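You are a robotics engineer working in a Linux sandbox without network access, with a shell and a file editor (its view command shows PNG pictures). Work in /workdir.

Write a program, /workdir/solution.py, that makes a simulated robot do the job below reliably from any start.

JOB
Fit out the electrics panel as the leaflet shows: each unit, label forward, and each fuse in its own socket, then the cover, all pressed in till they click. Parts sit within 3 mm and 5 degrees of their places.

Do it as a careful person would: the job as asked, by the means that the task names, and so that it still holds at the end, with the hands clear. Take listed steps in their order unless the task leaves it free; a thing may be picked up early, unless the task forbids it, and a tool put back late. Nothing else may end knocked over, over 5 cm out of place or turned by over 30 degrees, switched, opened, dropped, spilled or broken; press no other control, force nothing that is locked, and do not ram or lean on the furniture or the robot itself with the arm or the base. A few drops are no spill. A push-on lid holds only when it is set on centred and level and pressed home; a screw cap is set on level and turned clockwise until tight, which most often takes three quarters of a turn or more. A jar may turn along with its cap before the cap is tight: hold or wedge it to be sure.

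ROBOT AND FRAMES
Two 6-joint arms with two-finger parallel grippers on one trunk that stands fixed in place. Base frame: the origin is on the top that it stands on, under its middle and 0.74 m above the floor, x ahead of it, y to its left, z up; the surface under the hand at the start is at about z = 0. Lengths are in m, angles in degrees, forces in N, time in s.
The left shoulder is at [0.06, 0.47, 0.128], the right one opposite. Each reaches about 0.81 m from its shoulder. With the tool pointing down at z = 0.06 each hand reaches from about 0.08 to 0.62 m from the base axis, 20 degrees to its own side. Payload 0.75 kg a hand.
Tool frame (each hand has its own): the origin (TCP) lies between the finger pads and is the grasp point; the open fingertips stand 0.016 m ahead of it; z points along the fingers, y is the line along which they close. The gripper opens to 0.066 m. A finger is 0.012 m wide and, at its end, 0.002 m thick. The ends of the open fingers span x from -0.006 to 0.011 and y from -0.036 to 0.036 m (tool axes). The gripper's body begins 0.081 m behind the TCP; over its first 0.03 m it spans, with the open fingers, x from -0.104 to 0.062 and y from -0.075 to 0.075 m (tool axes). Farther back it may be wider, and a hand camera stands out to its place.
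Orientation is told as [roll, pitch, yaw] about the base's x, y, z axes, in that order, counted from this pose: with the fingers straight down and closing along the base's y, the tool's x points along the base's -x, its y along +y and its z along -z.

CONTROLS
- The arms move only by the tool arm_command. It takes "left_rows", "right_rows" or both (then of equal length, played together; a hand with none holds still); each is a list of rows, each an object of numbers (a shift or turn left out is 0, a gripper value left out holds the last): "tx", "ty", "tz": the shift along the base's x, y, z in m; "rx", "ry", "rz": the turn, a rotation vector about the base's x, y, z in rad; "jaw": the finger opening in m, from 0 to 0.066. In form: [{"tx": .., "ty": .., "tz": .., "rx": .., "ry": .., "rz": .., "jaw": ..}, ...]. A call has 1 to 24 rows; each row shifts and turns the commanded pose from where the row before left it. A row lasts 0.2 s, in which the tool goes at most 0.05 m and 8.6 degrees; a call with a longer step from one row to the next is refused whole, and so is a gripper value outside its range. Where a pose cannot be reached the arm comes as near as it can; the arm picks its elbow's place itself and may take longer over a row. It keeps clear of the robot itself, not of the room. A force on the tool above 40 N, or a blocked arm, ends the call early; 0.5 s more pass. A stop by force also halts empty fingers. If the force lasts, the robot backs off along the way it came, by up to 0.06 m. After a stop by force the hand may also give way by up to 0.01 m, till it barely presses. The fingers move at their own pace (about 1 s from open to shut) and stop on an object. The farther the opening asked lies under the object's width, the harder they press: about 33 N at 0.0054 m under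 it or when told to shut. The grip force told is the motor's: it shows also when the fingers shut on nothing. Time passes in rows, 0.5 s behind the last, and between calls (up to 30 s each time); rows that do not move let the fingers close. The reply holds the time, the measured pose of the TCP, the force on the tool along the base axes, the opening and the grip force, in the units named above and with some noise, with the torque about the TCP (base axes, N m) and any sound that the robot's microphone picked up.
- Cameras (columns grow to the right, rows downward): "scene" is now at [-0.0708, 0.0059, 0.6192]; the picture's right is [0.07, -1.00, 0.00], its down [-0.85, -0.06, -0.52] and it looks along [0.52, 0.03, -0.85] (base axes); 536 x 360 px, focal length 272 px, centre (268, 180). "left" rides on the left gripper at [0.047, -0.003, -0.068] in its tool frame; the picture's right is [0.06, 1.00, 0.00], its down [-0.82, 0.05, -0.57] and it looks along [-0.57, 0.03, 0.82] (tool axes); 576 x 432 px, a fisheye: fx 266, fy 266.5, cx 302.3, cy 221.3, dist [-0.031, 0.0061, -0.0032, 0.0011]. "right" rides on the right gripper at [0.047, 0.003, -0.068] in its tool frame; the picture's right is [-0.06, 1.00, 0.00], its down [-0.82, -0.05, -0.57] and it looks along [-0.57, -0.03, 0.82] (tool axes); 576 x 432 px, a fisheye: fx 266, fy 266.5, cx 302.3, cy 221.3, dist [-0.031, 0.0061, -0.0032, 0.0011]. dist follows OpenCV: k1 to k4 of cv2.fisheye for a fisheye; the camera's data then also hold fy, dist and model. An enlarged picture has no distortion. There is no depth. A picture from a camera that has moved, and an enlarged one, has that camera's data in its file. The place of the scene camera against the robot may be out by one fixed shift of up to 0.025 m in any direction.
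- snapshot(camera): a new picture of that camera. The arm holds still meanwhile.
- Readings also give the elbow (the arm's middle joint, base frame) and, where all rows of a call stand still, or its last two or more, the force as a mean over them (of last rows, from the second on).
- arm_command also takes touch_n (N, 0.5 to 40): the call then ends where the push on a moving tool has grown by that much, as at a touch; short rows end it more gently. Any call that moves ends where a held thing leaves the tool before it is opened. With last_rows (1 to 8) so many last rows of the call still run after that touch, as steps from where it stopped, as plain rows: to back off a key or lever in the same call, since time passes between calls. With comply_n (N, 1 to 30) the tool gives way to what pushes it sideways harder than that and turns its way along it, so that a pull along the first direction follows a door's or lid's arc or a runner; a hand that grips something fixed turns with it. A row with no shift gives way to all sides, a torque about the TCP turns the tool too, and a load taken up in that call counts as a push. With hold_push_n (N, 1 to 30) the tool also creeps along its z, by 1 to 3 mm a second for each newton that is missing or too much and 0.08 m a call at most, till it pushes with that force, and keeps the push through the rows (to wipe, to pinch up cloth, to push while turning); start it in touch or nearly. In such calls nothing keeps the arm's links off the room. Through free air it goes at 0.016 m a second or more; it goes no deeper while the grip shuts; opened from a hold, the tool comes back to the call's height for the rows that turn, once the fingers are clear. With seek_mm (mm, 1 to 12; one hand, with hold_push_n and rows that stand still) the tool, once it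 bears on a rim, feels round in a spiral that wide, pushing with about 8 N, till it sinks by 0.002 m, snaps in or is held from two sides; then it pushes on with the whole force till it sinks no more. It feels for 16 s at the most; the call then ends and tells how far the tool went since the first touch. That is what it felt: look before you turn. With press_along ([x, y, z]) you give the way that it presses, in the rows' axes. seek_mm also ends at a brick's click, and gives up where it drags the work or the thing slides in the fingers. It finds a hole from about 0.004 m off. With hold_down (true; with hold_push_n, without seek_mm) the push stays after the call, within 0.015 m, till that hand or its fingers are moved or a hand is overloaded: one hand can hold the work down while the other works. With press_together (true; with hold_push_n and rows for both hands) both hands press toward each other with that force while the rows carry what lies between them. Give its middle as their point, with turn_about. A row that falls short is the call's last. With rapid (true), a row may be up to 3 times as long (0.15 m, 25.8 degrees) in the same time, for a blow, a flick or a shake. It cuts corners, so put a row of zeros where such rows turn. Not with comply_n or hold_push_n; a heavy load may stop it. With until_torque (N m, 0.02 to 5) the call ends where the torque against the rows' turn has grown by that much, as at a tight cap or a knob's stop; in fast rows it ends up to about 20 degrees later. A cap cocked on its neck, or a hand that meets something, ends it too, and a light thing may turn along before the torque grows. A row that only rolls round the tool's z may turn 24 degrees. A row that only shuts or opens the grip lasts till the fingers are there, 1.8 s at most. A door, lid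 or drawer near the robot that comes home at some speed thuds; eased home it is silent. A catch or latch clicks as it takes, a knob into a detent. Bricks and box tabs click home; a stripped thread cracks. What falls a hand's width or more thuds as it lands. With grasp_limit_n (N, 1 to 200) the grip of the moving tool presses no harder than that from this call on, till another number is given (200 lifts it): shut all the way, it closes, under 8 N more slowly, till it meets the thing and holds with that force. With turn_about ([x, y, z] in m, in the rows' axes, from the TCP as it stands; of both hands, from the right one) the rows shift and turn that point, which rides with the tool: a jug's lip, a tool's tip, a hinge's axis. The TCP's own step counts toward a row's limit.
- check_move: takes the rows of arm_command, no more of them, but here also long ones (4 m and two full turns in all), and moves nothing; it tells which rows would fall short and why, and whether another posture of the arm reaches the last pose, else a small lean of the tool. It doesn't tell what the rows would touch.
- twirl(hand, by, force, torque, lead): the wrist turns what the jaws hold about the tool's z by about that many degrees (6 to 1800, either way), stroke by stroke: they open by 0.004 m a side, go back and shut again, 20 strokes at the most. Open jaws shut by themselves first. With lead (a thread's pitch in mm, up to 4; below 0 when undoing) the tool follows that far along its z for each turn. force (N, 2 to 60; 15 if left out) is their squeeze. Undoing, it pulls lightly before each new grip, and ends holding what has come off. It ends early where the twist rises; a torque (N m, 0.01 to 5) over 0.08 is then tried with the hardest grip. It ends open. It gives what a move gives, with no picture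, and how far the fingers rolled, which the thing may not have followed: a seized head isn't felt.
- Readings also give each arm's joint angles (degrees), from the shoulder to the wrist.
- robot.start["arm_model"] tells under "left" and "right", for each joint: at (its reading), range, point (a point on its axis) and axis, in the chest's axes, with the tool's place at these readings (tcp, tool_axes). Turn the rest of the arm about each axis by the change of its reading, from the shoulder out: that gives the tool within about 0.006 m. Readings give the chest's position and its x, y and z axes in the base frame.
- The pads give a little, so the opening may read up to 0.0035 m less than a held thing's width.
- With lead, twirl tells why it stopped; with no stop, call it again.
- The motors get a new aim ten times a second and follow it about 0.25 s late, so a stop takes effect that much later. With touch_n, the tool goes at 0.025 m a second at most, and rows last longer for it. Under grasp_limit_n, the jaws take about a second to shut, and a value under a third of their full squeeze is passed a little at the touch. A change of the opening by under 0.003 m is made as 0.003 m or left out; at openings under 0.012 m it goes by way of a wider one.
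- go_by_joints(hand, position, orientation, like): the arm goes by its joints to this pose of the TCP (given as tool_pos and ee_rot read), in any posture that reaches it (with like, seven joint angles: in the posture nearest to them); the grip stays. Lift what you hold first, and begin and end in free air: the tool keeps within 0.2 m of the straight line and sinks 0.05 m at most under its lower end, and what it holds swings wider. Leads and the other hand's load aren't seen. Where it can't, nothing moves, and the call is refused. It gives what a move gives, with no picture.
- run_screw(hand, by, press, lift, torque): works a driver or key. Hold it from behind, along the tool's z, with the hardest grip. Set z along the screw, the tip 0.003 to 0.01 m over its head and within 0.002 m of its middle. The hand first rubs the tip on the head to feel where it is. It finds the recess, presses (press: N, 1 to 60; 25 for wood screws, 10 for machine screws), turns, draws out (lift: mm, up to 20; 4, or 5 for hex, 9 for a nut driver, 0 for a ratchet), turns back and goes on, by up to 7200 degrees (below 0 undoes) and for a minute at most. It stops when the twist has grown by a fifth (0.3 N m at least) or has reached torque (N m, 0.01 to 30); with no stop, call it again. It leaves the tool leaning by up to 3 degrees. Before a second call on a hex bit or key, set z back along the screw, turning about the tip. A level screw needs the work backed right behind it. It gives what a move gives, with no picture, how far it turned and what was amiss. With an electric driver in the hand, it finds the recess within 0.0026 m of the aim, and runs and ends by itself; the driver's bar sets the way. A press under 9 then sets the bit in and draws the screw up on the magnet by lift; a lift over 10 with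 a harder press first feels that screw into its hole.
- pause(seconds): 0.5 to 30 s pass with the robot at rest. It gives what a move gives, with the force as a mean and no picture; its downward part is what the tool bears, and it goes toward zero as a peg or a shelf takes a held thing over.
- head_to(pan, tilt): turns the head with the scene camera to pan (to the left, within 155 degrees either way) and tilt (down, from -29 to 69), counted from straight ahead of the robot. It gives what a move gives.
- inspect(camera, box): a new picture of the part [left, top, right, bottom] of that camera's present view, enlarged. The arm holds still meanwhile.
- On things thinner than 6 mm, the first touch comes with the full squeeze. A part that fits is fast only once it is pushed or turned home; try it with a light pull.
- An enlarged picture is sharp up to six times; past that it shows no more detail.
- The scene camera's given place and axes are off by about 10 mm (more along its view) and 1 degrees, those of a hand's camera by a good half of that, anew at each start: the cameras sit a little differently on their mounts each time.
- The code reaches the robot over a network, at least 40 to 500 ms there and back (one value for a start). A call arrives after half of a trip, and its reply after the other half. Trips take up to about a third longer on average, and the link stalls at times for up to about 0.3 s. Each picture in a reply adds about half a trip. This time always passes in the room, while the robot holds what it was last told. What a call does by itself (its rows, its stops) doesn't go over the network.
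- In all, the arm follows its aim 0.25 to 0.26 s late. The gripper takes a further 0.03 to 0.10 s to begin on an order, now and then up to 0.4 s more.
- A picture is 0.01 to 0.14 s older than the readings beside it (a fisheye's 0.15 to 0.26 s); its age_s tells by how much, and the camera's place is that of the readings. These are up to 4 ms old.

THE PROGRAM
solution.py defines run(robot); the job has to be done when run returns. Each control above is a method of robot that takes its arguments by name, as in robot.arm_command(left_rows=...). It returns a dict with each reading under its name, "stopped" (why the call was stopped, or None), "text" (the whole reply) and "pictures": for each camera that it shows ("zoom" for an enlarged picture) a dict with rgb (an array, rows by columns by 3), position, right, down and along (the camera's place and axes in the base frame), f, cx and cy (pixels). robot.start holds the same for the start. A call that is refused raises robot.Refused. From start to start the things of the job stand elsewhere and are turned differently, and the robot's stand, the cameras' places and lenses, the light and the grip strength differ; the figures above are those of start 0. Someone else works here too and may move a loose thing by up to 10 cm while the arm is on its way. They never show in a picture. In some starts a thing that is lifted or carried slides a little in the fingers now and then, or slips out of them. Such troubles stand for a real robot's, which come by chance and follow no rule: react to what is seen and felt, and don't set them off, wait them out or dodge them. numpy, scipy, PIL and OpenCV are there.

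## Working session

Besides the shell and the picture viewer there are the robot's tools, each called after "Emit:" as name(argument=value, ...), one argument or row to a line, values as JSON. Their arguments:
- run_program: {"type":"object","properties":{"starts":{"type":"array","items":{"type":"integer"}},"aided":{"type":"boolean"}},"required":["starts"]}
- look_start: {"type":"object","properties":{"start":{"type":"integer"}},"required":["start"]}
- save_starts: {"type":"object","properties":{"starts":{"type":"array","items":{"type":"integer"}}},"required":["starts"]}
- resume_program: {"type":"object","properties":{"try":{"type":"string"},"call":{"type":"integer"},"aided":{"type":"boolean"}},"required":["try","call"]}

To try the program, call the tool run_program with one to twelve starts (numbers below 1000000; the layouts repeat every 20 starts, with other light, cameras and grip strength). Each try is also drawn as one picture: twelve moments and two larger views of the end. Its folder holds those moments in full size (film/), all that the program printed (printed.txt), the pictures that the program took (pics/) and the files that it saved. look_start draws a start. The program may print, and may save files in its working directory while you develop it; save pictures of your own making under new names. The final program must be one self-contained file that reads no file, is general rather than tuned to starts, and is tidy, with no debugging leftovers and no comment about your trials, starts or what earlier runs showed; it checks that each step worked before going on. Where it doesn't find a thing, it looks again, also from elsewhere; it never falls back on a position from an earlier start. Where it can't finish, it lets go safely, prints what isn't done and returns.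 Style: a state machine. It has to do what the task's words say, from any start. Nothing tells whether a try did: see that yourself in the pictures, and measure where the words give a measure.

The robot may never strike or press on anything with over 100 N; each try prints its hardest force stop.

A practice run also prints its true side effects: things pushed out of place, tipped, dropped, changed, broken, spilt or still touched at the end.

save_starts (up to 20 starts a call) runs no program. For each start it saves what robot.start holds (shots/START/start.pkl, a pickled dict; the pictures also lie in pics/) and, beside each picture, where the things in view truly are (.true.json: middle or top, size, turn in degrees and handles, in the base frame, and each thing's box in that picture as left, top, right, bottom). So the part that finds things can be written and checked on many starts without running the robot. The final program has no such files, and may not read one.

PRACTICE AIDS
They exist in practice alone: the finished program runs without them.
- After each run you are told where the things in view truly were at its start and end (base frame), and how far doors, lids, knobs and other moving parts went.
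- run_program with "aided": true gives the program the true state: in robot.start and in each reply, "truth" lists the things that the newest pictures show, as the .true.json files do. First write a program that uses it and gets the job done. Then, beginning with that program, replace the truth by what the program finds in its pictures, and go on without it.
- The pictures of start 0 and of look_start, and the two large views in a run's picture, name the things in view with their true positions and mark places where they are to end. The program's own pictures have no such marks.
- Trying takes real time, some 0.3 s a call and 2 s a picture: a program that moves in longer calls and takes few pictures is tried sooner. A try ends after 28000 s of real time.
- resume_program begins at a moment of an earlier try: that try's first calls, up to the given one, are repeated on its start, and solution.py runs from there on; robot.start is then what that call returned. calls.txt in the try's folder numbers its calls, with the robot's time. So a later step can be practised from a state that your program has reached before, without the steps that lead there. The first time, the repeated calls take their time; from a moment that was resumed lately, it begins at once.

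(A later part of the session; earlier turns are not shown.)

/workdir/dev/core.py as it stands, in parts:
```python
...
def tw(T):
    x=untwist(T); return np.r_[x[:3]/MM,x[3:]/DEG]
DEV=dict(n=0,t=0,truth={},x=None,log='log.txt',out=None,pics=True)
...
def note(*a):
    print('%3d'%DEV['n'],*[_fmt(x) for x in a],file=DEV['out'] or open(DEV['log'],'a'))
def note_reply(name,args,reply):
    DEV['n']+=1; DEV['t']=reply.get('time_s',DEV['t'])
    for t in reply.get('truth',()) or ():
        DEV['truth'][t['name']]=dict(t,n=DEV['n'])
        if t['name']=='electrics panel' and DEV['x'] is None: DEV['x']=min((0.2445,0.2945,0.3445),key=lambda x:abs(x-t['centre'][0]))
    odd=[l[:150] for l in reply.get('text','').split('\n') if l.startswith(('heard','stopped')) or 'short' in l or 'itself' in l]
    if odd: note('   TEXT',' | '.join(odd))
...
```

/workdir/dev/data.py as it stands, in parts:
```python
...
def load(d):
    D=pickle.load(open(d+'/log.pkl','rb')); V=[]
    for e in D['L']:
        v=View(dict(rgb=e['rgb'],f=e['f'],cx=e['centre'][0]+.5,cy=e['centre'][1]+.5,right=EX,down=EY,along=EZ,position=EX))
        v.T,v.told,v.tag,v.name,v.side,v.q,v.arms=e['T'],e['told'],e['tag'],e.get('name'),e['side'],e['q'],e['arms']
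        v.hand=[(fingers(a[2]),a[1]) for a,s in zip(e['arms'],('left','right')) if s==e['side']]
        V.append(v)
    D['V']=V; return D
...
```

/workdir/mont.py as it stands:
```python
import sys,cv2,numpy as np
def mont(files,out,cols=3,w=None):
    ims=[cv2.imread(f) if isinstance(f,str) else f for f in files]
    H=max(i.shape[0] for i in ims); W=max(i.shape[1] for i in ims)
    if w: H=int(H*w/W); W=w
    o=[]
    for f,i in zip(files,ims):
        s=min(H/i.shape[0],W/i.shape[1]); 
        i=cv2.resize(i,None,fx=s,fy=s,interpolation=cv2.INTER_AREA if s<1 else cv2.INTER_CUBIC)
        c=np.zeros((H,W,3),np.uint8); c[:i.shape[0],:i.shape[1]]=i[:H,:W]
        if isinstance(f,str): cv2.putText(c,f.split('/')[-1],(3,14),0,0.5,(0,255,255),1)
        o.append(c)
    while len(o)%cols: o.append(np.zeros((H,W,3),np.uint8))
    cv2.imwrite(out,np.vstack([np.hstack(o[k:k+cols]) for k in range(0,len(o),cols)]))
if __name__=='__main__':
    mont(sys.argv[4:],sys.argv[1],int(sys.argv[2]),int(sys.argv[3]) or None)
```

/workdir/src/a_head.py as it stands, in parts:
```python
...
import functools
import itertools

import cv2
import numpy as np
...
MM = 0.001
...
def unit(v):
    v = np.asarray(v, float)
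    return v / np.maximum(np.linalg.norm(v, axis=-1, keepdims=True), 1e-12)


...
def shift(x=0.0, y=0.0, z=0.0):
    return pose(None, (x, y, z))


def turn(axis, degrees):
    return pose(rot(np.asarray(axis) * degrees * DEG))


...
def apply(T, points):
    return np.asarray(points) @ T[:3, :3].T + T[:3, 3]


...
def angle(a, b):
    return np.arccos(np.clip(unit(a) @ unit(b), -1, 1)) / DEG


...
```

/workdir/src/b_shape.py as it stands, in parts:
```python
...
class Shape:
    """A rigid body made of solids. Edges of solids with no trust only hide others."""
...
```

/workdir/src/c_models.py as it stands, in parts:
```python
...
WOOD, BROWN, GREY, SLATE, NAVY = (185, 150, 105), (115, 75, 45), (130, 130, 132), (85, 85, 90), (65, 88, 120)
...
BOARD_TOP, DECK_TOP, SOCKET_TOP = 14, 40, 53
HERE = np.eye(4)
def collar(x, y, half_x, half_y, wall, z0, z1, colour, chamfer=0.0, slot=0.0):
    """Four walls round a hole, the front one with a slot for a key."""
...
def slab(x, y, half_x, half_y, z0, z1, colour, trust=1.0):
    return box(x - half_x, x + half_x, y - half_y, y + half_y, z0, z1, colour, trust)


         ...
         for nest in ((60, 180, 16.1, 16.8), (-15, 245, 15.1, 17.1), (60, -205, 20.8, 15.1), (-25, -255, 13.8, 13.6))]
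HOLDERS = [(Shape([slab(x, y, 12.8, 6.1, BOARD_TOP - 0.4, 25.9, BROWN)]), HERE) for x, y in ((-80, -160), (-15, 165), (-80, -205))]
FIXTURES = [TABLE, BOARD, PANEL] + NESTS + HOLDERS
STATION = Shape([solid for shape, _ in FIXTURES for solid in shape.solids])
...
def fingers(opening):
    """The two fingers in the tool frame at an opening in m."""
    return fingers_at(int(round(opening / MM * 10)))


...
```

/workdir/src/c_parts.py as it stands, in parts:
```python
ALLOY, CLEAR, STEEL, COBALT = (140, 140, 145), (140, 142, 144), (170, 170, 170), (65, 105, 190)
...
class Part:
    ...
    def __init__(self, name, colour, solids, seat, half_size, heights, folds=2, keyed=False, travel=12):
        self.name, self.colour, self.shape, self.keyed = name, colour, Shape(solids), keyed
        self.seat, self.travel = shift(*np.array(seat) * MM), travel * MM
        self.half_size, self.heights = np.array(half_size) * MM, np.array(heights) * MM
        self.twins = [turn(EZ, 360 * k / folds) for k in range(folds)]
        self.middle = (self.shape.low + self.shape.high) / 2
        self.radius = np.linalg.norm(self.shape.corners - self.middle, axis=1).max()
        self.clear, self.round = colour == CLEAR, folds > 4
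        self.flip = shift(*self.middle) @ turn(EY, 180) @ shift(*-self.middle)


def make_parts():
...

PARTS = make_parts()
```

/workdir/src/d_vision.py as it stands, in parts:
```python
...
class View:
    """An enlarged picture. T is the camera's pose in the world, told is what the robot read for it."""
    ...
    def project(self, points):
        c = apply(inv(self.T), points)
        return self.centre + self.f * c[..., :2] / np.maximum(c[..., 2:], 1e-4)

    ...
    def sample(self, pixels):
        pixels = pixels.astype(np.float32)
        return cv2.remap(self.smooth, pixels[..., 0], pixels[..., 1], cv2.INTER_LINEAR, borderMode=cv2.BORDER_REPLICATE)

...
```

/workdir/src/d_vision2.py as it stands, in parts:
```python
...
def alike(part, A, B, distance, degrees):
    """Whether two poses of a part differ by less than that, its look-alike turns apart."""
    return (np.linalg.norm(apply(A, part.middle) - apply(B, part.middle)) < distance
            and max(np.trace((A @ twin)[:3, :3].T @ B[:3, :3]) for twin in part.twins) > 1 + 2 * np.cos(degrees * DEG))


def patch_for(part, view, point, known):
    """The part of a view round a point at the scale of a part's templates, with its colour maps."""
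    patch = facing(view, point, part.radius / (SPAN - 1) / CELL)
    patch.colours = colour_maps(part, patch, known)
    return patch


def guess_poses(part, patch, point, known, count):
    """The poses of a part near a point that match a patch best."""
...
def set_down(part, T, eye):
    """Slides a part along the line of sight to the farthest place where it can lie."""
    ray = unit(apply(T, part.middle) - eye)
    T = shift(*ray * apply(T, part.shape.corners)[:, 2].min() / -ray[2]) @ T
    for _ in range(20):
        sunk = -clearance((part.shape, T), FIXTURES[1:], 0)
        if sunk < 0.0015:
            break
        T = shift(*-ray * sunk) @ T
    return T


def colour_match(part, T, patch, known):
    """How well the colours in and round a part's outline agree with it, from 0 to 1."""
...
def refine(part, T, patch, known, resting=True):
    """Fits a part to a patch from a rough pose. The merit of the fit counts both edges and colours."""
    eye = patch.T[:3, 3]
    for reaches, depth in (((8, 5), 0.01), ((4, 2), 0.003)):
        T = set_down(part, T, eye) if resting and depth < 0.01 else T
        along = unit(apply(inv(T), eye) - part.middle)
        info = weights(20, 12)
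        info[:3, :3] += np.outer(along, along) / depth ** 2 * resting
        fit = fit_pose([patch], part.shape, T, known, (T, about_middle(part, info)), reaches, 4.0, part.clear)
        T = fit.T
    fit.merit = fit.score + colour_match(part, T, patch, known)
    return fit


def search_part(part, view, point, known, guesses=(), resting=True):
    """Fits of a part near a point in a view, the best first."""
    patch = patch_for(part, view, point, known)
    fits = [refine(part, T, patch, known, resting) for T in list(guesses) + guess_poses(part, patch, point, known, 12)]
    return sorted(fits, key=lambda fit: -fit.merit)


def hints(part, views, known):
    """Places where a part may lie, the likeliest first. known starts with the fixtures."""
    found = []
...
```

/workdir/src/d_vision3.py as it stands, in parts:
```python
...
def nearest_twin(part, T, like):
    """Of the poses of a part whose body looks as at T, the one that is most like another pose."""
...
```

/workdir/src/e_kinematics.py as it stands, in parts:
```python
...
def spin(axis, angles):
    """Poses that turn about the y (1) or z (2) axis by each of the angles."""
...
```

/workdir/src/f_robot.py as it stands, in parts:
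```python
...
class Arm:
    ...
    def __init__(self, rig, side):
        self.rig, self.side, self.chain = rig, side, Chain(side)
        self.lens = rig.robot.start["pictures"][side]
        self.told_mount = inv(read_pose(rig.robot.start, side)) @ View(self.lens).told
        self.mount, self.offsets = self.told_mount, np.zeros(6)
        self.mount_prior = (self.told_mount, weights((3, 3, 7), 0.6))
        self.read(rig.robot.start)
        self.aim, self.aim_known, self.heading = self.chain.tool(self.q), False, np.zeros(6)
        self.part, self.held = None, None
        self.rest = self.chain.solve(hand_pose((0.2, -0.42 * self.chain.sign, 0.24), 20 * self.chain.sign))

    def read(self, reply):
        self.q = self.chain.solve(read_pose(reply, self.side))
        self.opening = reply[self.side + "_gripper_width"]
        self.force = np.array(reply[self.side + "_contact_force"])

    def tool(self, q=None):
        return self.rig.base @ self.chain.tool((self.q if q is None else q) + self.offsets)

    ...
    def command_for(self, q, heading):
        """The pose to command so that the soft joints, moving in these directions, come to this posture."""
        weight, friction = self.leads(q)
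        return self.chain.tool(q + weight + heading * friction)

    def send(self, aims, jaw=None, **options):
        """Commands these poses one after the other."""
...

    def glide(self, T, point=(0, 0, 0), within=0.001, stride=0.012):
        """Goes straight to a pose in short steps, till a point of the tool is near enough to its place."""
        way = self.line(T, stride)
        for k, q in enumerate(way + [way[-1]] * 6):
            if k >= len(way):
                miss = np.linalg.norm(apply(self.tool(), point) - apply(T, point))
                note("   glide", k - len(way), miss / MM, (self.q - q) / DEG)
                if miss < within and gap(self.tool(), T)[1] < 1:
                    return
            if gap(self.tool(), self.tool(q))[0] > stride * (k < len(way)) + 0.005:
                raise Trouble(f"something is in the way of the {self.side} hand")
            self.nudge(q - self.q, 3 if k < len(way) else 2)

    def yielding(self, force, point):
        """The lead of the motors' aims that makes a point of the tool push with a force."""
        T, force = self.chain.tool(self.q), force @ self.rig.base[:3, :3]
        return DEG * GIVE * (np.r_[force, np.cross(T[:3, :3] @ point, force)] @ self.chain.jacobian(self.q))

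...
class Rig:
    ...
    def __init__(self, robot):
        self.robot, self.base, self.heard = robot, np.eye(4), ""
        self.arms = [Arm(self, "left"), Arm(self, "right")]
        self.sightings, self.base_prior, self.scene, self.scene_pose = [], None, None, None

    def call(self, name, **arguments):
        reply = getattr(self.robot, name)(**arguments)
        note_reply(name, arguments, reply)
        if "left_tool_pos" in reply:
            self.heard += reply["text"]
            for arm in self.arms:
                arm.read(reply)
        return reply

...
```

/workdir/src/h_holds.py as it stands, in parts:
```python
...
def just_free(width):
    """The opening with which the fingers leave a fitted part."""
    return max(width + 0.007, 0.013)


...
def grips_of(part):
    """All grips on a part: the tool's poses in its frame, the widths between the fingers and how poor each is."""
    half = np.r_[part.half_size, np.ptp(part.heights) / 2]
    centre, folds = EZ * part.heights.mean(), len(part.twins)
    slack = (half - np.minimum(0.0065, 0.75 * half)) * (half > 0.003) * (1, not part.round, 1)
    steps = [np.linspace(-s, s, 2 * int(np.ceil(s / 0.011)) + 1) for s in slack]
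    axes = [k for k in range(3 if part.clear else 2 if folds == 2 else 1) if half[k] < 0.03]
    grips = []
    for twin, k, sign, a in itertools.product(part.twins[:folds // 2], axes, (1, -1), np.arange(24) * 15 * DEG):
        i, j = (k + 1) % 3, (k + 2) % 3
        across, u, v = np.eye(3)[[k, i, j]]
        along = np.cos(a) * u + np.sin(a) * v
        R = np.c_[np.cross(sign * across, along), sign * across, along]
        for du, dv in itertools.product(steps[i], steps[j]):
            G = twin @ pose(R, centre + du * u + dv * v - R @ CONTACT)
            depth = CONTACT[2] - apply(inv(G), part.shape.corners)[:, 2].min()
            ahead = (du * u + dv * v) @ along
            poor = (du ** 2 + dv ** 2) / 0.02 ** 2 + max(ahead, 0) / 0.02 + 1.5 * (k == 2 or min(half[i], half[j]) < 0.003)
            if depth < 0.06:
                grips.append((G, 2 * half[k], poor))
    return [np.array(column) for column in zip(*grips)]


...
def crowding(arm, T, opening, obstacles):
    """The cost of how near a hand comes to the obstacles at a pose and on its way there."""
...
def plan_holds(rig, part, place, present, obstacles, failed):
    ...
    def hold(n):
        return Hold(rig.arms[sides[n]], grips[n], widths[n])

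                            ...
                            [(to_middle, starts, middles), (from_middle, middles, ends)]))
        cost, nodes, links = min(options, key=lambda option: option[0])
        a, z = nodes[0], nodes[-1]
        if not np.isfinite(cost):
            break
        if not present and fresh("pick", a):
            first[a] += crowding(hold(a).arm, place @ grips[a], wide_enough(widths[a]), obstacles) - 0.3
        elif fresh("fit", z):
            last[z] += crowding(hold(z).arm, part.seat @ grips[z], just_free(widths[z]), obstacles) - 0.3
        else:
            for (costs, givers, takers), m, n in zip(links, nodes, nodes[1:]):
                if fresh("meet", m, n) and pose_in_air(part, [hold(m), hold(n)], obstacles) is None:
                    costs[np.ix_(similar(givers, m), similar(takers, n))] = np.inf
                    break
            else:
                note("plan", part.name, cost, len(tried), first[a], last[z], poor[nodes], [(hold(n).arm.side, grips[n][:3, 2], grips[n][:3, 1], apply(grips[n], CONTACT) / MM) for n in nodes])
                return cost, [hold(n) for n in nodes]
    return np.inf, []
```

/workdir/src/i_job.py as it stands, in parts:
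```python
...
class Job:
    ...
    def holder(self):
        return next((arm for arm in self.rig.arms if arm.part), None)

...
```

```bash
cd /workdir; python - <<'EOF'
import re
def sub(f,a,b,n=1):
    s=open(f).read(); assert a in s,(f,a); open(f,'w').write(s.replace(a,b) if n==0 else s.replace(a,b,n))
sub('src/c_models.py','''HOLDERS = [(Shape([slab(x, y, 12.8, 6.1, BOARD_TOP - 0.4, 25.9, BROWN)]), HERE) for x, y in ((-80, -160), (-15, 165), (-80, -205))]
''','''HOLDERS = [(Shape(collar(x, y, 12.8, 6.1, 5.2, BOARD_TOP - 0.4, 25.9, BROWN)), HERE) for x, y in ((-80, -160), (-15, 165), (-80, -205))]
STANDS = [shift(*(holder.low + holder.high)[:2] / 2, 0.0195) for holder, _ in HOLDERS]
''')
sub('src/c_parts.py','''        self.clear, self.round = colour == CLEAR, folds > 4
''','''        self.clear, self.round = colour == CLEAR, folds > 4
        self.stands = [] if keyed or self.clear else STANDS
''')
sub('src/d_vision2.py','''    ray = unit(apply(T, part.middle) - eye)
    T = shift(''','''    ray = unit(apply(T, part.middle) - eye)
    for stand in part.stands:
        standing = shift(*ray * (stand[2, 3] - T[2, 3]) / ray[2]) @ T
        if alike(part, standing, stand, 0.007, 15):
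            return standing
    T = shift(''')
EOF
cat > dev/t18.py <<'EOF'
from core import *
def loadv(f):
    e=pickle.load(open(f,'rb'))
    v=View(dict(rgb=e['rgb'],f=e['f'],cx=e['centre'][0]+.5,cy=e['centre'][1]+.5,right=EX,down=EY,along=EZ,position=EX))
    v.T,v.cast,v.e=e['T'],e['cast'],e
    v.hand=[(fingers(e['arm'][1]),e['arm'][0])] if e['arm'] else []
    return v
if __name__=='__main__':
  DEV['out']=sys.stdout
  part=PARTS[4]
  for n in (595,597,608,619):
    v=loadv('runs/014_start0/dbg/%d_look.pkl'%n); t=time.time()
    fits=search_part(part,v,apply(STANDS[0],part.middle),FIXTURES+v.hand,[STANDS[0]])
    print(n,time.time()-t)
    for f in fits[:4]: print('   %.2f %.2f'%(f.merit,f.score),tw(inv(STANDS[0])@nearest_twin(part,f.T,STANDS[0])))
EOF
export OMP_NUM_THREADS=1 OPENBLAS_NUM_THREADS=1; python dev/t18.py
```

```text
595 1.9145286083221436
   1.45 0.70 [ 0.29  0.38  0.2  -0.05 -0.34  0.09]
   1.44 0.68 [  5.81   0.54   4.01   0.53 -26.35   0.06]
   1.43 0.66 [-8.55  0.41  6.11  0.15 41.02  0.37]
   1.39 0.67 [-2.81  0.42  3.32  0.14  7.36  0.13]
597 1.2607152462005615
   1.39 0.58 [-0.18  0.46 -0.68  0.82  1.83  0.33]
   1.37 0.58 [-0.55  0.48 -0.25  0.79  2.42  0.27]
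   1.37 0.58 [-10.02   0.23   9.81  -2.21  37.12  -1.28]
   1.34 0.55 [ 10.27   0.5   15.86  -1.68 -77.4    1.15]
608 1.1667356491088867
   1.41 0.64 [  7.42   0.29   5.7   -0.63 -37.6    0.25]
   1.39 0.62 [-7.01  0.34  4.89 -0.44 29.55 -0.19]
   1.38 0.63 [-0.03  0.41 -0.25 -0.    1.61  0.14]
   1.38 0.63 [-0.03  0.41 -0.25 -0.02  1.6   0.15]
619 1.1026010513305664
   1.40 0.64 [ 0.14  0.59 -0.61  0.41  1.63  0.14]
   1.40 0.64 [ 0.15  0.58 -0.68  0.42  1.65  0.12]
   1.38 0.59 [-8.02  0.39  6.53 -1.05 33.   -0.71]
   1.38 0.57 [ 11.09   0.59  13.84  -0.72 -75.62   0.75]
```

```bash
cd /workdir; cat > dev/t19.py <<'EOF'
from t18 import *
part=PARTS[3]; ims=[]
for n in ('511_hold','524_hold','559_hold','588_check'):
    v=loadv('runs/014_start0/dbg/%s.pkl'%n); T=v.e['poses'][0]
    g=np.mgrid[14:-14:-.1,14:-14:-.1].transpose(1,2,0)*MM
    P=np.concatenate([g,np.full(g.shape[:2]+(1,),0.044)],-1)
    ims.append(v.sample(v.project(apply(T,P)))[:,:,::-1].astype(np.uint8))
mont(ims,'tmp/m.png',4,400)
im=ims[-1].astype(float).sum(2); ink=im<0.6*np.median(im[60:220,60:220]); yy,xx=np.mgrid[14:-14:-.1,14:-14:-.1]; ink&=np.hypot(xx,yy)<12
print(yy[ink].min(),yy[ink].max(),xx[ink].min(),xx[ink].max())
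EOF
export OMP_NUM_THREADS=1 OPENBLAS_NUM_THREADS=1; python dev/t19.py
```

```text
-1.5 2.0 -8.700000000000003 9.0
```

View /workdir/tmp/m.png

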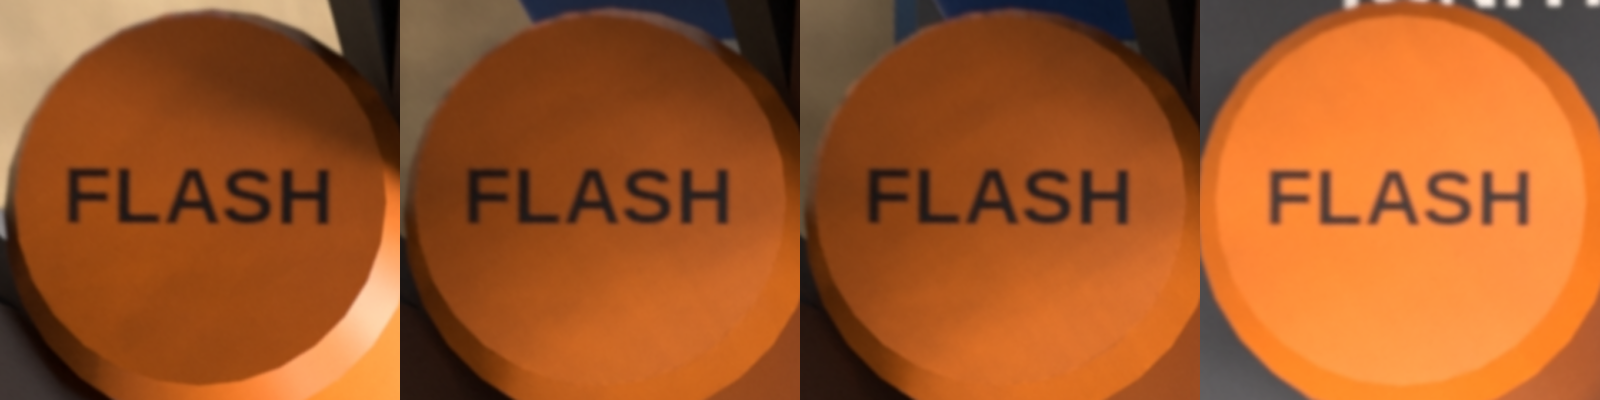

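```bash
cd /workdir; python - <<'EOF'
def sub(f,a,b,n=1):
    s=open(f).read(); assert a in s,(f,a); open(f,'w').write(s.replace(a,b) if n==0 else s.replace(a,b,n))
open('src/d_vision3.py','a').write('''

def read_lettering(part, T, view):
    """Turns the round unit about its axis to suit the word on its top. Gives its pose and how clear that is."""
    top = shift(z=part.heights[1])
    if angle(T[:3, 2], view.T[:3, 3] - apply(T @ top, np.zeros(3))) > 68:
        return T, 0.0
    grid = np.mgrid[-120:121, -120:121][::-1].transpose(1, 2, 0) * 0.1 * MM
    face = view.sample(view.project(apply(T @ top, np.dstack([grid, grid[..., 0] * 0])))).sum(2) + 10
    ink = 1 - face / cv2.morphologyEx(face, cv2.MORPH_CLOSE, np.ones((21, 21), np.uint8))
    turns = spin(2, np.arange(720) * 0.5 * DEG)
    u, v = np.round(turns[:, :2, :2] @ LETTERING.T * 10 + 120).astype(int).transpose(1, 0, 2)
    scores = np.max([ink[v + dv, u + du].mean(1) for du in range(-14, 15, 2) for dv in range(-14, 15, 2)], 0)
    best = scores.argmax()
    rival = np.roll(scores, -best)[40:-40].max()
    note("lettering", best / 2, scores[best], rival)
    return T @ turns[best], (scores[best] - rival) / (scores[best] + 0.15)
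''')
sub('src/c_parts.py','''PARTS = make_parts()
''','''PARTS = make_parts()
# The strokes of the word FLASH on the round unit's top, in mm to the right and upward.
STROKES = (((-8.8, -1.5), (-8.8, 1.75), (-6.5, 1.75)), ((-8.8, 0.1), (-6.6, 0.1)), ((-5.3, 1.9), (-5.3, -1.4), (-3, -1.4)),
           ((-2, -1.5), (-0.55, 1.8), (0.9, -1.5)), ((-1.5, -0.4), (0.4, -0.4)),
           ((4.3, 1.2), (3.2, 1.8), (2.1, 1.1), (3.2, 0.2), (4.4, -0.6), (3.2, -1.4), (2, -0.8)),
           ((5.9, 1.9), (5.9, -1.5)), ((8.7, 1.9), (8.7, -1.5)), ((5.9, 0.2), (8.7, 0.2)))
LETTERING = np.vstack([np.linspace(a, b, 6) for stroke in STROKES for a, b in itertools.pairwise(stroke)])[:, ::-1] * (1, -1)
''')
sub('src/d_vision2.py','''    fit.merit = fit.score + colour_match(part, T, patch, known)
    return fit


def search_part(part, view, point, known, guesses=(), resting=True):
    """Fits of a part near a point in a view, the best first."""
    patch = patch_for(part, view, point, known)
    fits = [refine(part, T, patch, known, resting) for T in list(guesses) + guess_poses(part, patch, point, known, 12)]
    return sorted(fits, key=lambda fit: -fit.merit)
''','''    fit.merit = fit.score + colour_match(part, T, patch, known)
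    if resting:
        fit.merit += 0.04 * (np.abs(T[2, :3]).max() > 0.995) + 0.1 * any(alike(part, T, P, 0.007, 8) for P in part.stands)
    return fit


def search_part(part, view, point, known, guesses=(), resting=True, count=12):
    """Fits of a part near a point in a view, the best first. Those that bear out a guess are favoured."""
    patch = patch_for(part, view, point, known)
    starts = list(guesses) + (guess_poses(part, patch, point, known, count) if count else [])
    fits = [refine(part, T, patch, known, resting) for T in starts]
    return sorted(fits, key=lambda fit: -fit.merit - 0.05 * any(alike(part, fit.T, T, 0.006, 6) for T in guesses))
''')
EOF
cat > dev/t19.py <<'EOF'
from t18 import *
DEV['out']=sys.stdout
part=PARTS[3]; ims=[]
for n in ('487_hold','490_hold','495_look','497_look','511_hold','524_hold','559_hold','588_check'):
    v=loadv('runs/014_start0/dbg/%s.pkl'%n); T=v.e['poses'][0]; t=time.time()
    print(n,read_lettering(part,T@turn(EZ,100),v)[1],time.time()-t)
EOF
export OMP_NUM_THREADS=1 OPENBLAS_NUM_THREADS=1; python dev/t19.py; python dev/t18.py
```

```text
487_hold 0.0 0.00020885467529296875
490_hold 0.0 0.0003523826599121094
  0 lettering 259.50 0.48 0.25
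495_look 0.36999092 0.10362076759338379
  0 lettering 259.50 0.48 0.25
497_look 0.36854008 0.1099863052368164
  0 lettering 259.50 0.57 0.29
511_hold 0.39027637 0.09387016296386719
  0 lettering 260.50 0.53 0.26
524_hold 0.39294207 0.09035444259643555
  0 lettering 259.50 0.52 0.26
559_hold 0.38416663 0.09297442436218262
  0 lettering 259.50 0.46 0.23
588_check 0.3762288 0.09087014198303223
595 1.4725801944732666
   1.59 0.70 [ 0.29  0.38  0.2  -0.05 -0.34  0.09]
   1.49 0.67 [-2.81  0.42  3.32  0.14  7.36  0.13]
   1.44 0.68 [  5.81   0.54   4.01   0.53 -26.35   0.06]
   1.43 0.66 [-8.55  0.41  6.11  0.15 41.02  0.37]
597 0.8229432106018066
   1.53 0.58 [-0.18  0.46 -0.68  0.82  1.83  0.33]
   1.51 0.58 [-0.55  0.48 -0.25  0.79  2.42  0.27]
   1.37 0.58 [-10.02   0.23   9.81  -2.21  37.12  -1.28]
   1.34 0.55 [ 10.27   0.5   15.86  -1.68 -77.4    1.15]
608 0.8205249309539795
   1.52 0.63 [-0.03  0.41 -0.25 -0.    1.61  0.14]
   1.52 0.63 [-0.03  0.41 -0.25 -0.02  1.6   0.15]
   1.41 0.64 [  7.42   0.29   5.7   -0.63 -37.6    0.25]
   1.39 0.62 [-7.01  0.34  4.89 -0.44 29.55 -0.19]
619 0.8348195552825928
   1.54 0.64 [ 0.14  0.59 -0.61  0.41  1.63  0.14]
   1.54 0.64 [ 0.15  0.58 -0.68  0.42  1.65  0.12]
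   1.38 0.59 [-8.02  0.39  6.53 -1.05 33.   -0.71]
   1.38 0.57 [ 11.09   0.59  13.84  -0.72 -75.62   0.75]
```

```bash
cd /workdir; python - <<'EOF'
def sub(f,a,b,n=1):
    s=open(f).read(); assert a in s,(f,a); open(f,'w').write(s.replace(a,b) if n==0 else s.replace(a,b,n))
f='src/f_robot.py'
s=open(f).read()
a=s.index('    def glide(self'); b=s.index('    def yielding(self')
s=s[:a]+'''    def shove(self, step):
        """Shifts the command without turning it, which the arm follows most closely."""
        self.send([shift(*step @ self.rig.base[:3, :3]) @ self.aim])

    def strain(self):
        """How far the command lies beyond the one that would leave the motors slack."""
        return self.rig.base[:3, :3] @ (self.aim - self.command_for(self.q, 0))[:3, 3]

    def creep(self, point, goal, within, stride=0.008):
        """Brings a point of the tool straight to a goal, unless it is held back. Gives what is left of the way."""
        start = last = apply(self.tool(), point)
        count = int(np.linalg.norm(goal - start) / stride) + 1
        for k in range(1, count + 10):
            miss = last - apply(self.tool(), point)
            note("   creep", k - count, miss / MM, self.strain() / MM)
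            if (k > count and (np.abs(miss) < (within, within, 0.001)).all()) or np.linalg.norm(self.strain()) > 0.009:
                break
            target = start + (goal - start) * min(k / count, 1)
            self.shove(target - last + miss * (0.9, 0.9, 0.6))
            last = target
        return np.linalg.norm(goal - apply(self.tool(), point))

'''+s[b:]
open(f,'w').write(s)
sub(f,"self.part, self.held = None, None","self.part, self.held, self.engaged = None, None, False")
sub(f,"self.robot, self.base, self.heard = robot, np.eye(4), \"\"","self.robot, self.base, self.clicked = robot, np.eye(4), False")
sub(f,'''            self.heard += reply["text"]
''','''            for sound in re.findall(r"\\b(snap|click|pop)", " ".join(re.findall(r"heard:.*", reply["text"]))):
                self.clicked = sound != "pop"
''')
sub('src/a_head.py','import itertools\n','import itertools\nimport re\n')
sub('src/h_holds.py','slack = (half - np.minimum(0.0065, 0.75 * half)) * (half > 0.003) * (1, not part.round, 1)','slack = np.where(half > 0.003, half - np.minimum(0.0065, 0.75 * half), 0.0028) * (1, not part.round, 1)')
sub('src/h_holds.py','''            last[z] += crowding(hold(z).arm, part.seat @ grips[z], just_free(widths[z]), obstacles) - 0.3
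''','''            last[z] += min(crowding(hold(z).arm, shift(z=short * part.travel) @ part.seat @ grips[z], just_free(widths[z]), obstacles)
                           + 4 * short for short in (0, 0.45)) - 0.3
''')
sub('dev/core.py',"or 'short' in l or 'itself' in l]","or ' short' in l or 'itself' in l]")
EOF
grep -m3 -h "heard" runs/014_start0/log.txt | cut -c1-200; grep -c heard runs/014_start0/log.txt; grep -h -o "heard[^|]*" runs/014_start0/log.txt | sort | uniq -c
```

```text
152    TEXT left joints allow a turn about the tool's z of: [130.0, -210.0] | heard: snap
240    TEXT left joints allow a turn about the tool's z of: [310.0, -30.0] | heard: snap
351    TEXT right joints allow a turn about the tool's z of: [300.0, -40.0] | heard: snap
6
      1 heard: pop 
      3 heard: snap
      2 heard: snap 
```

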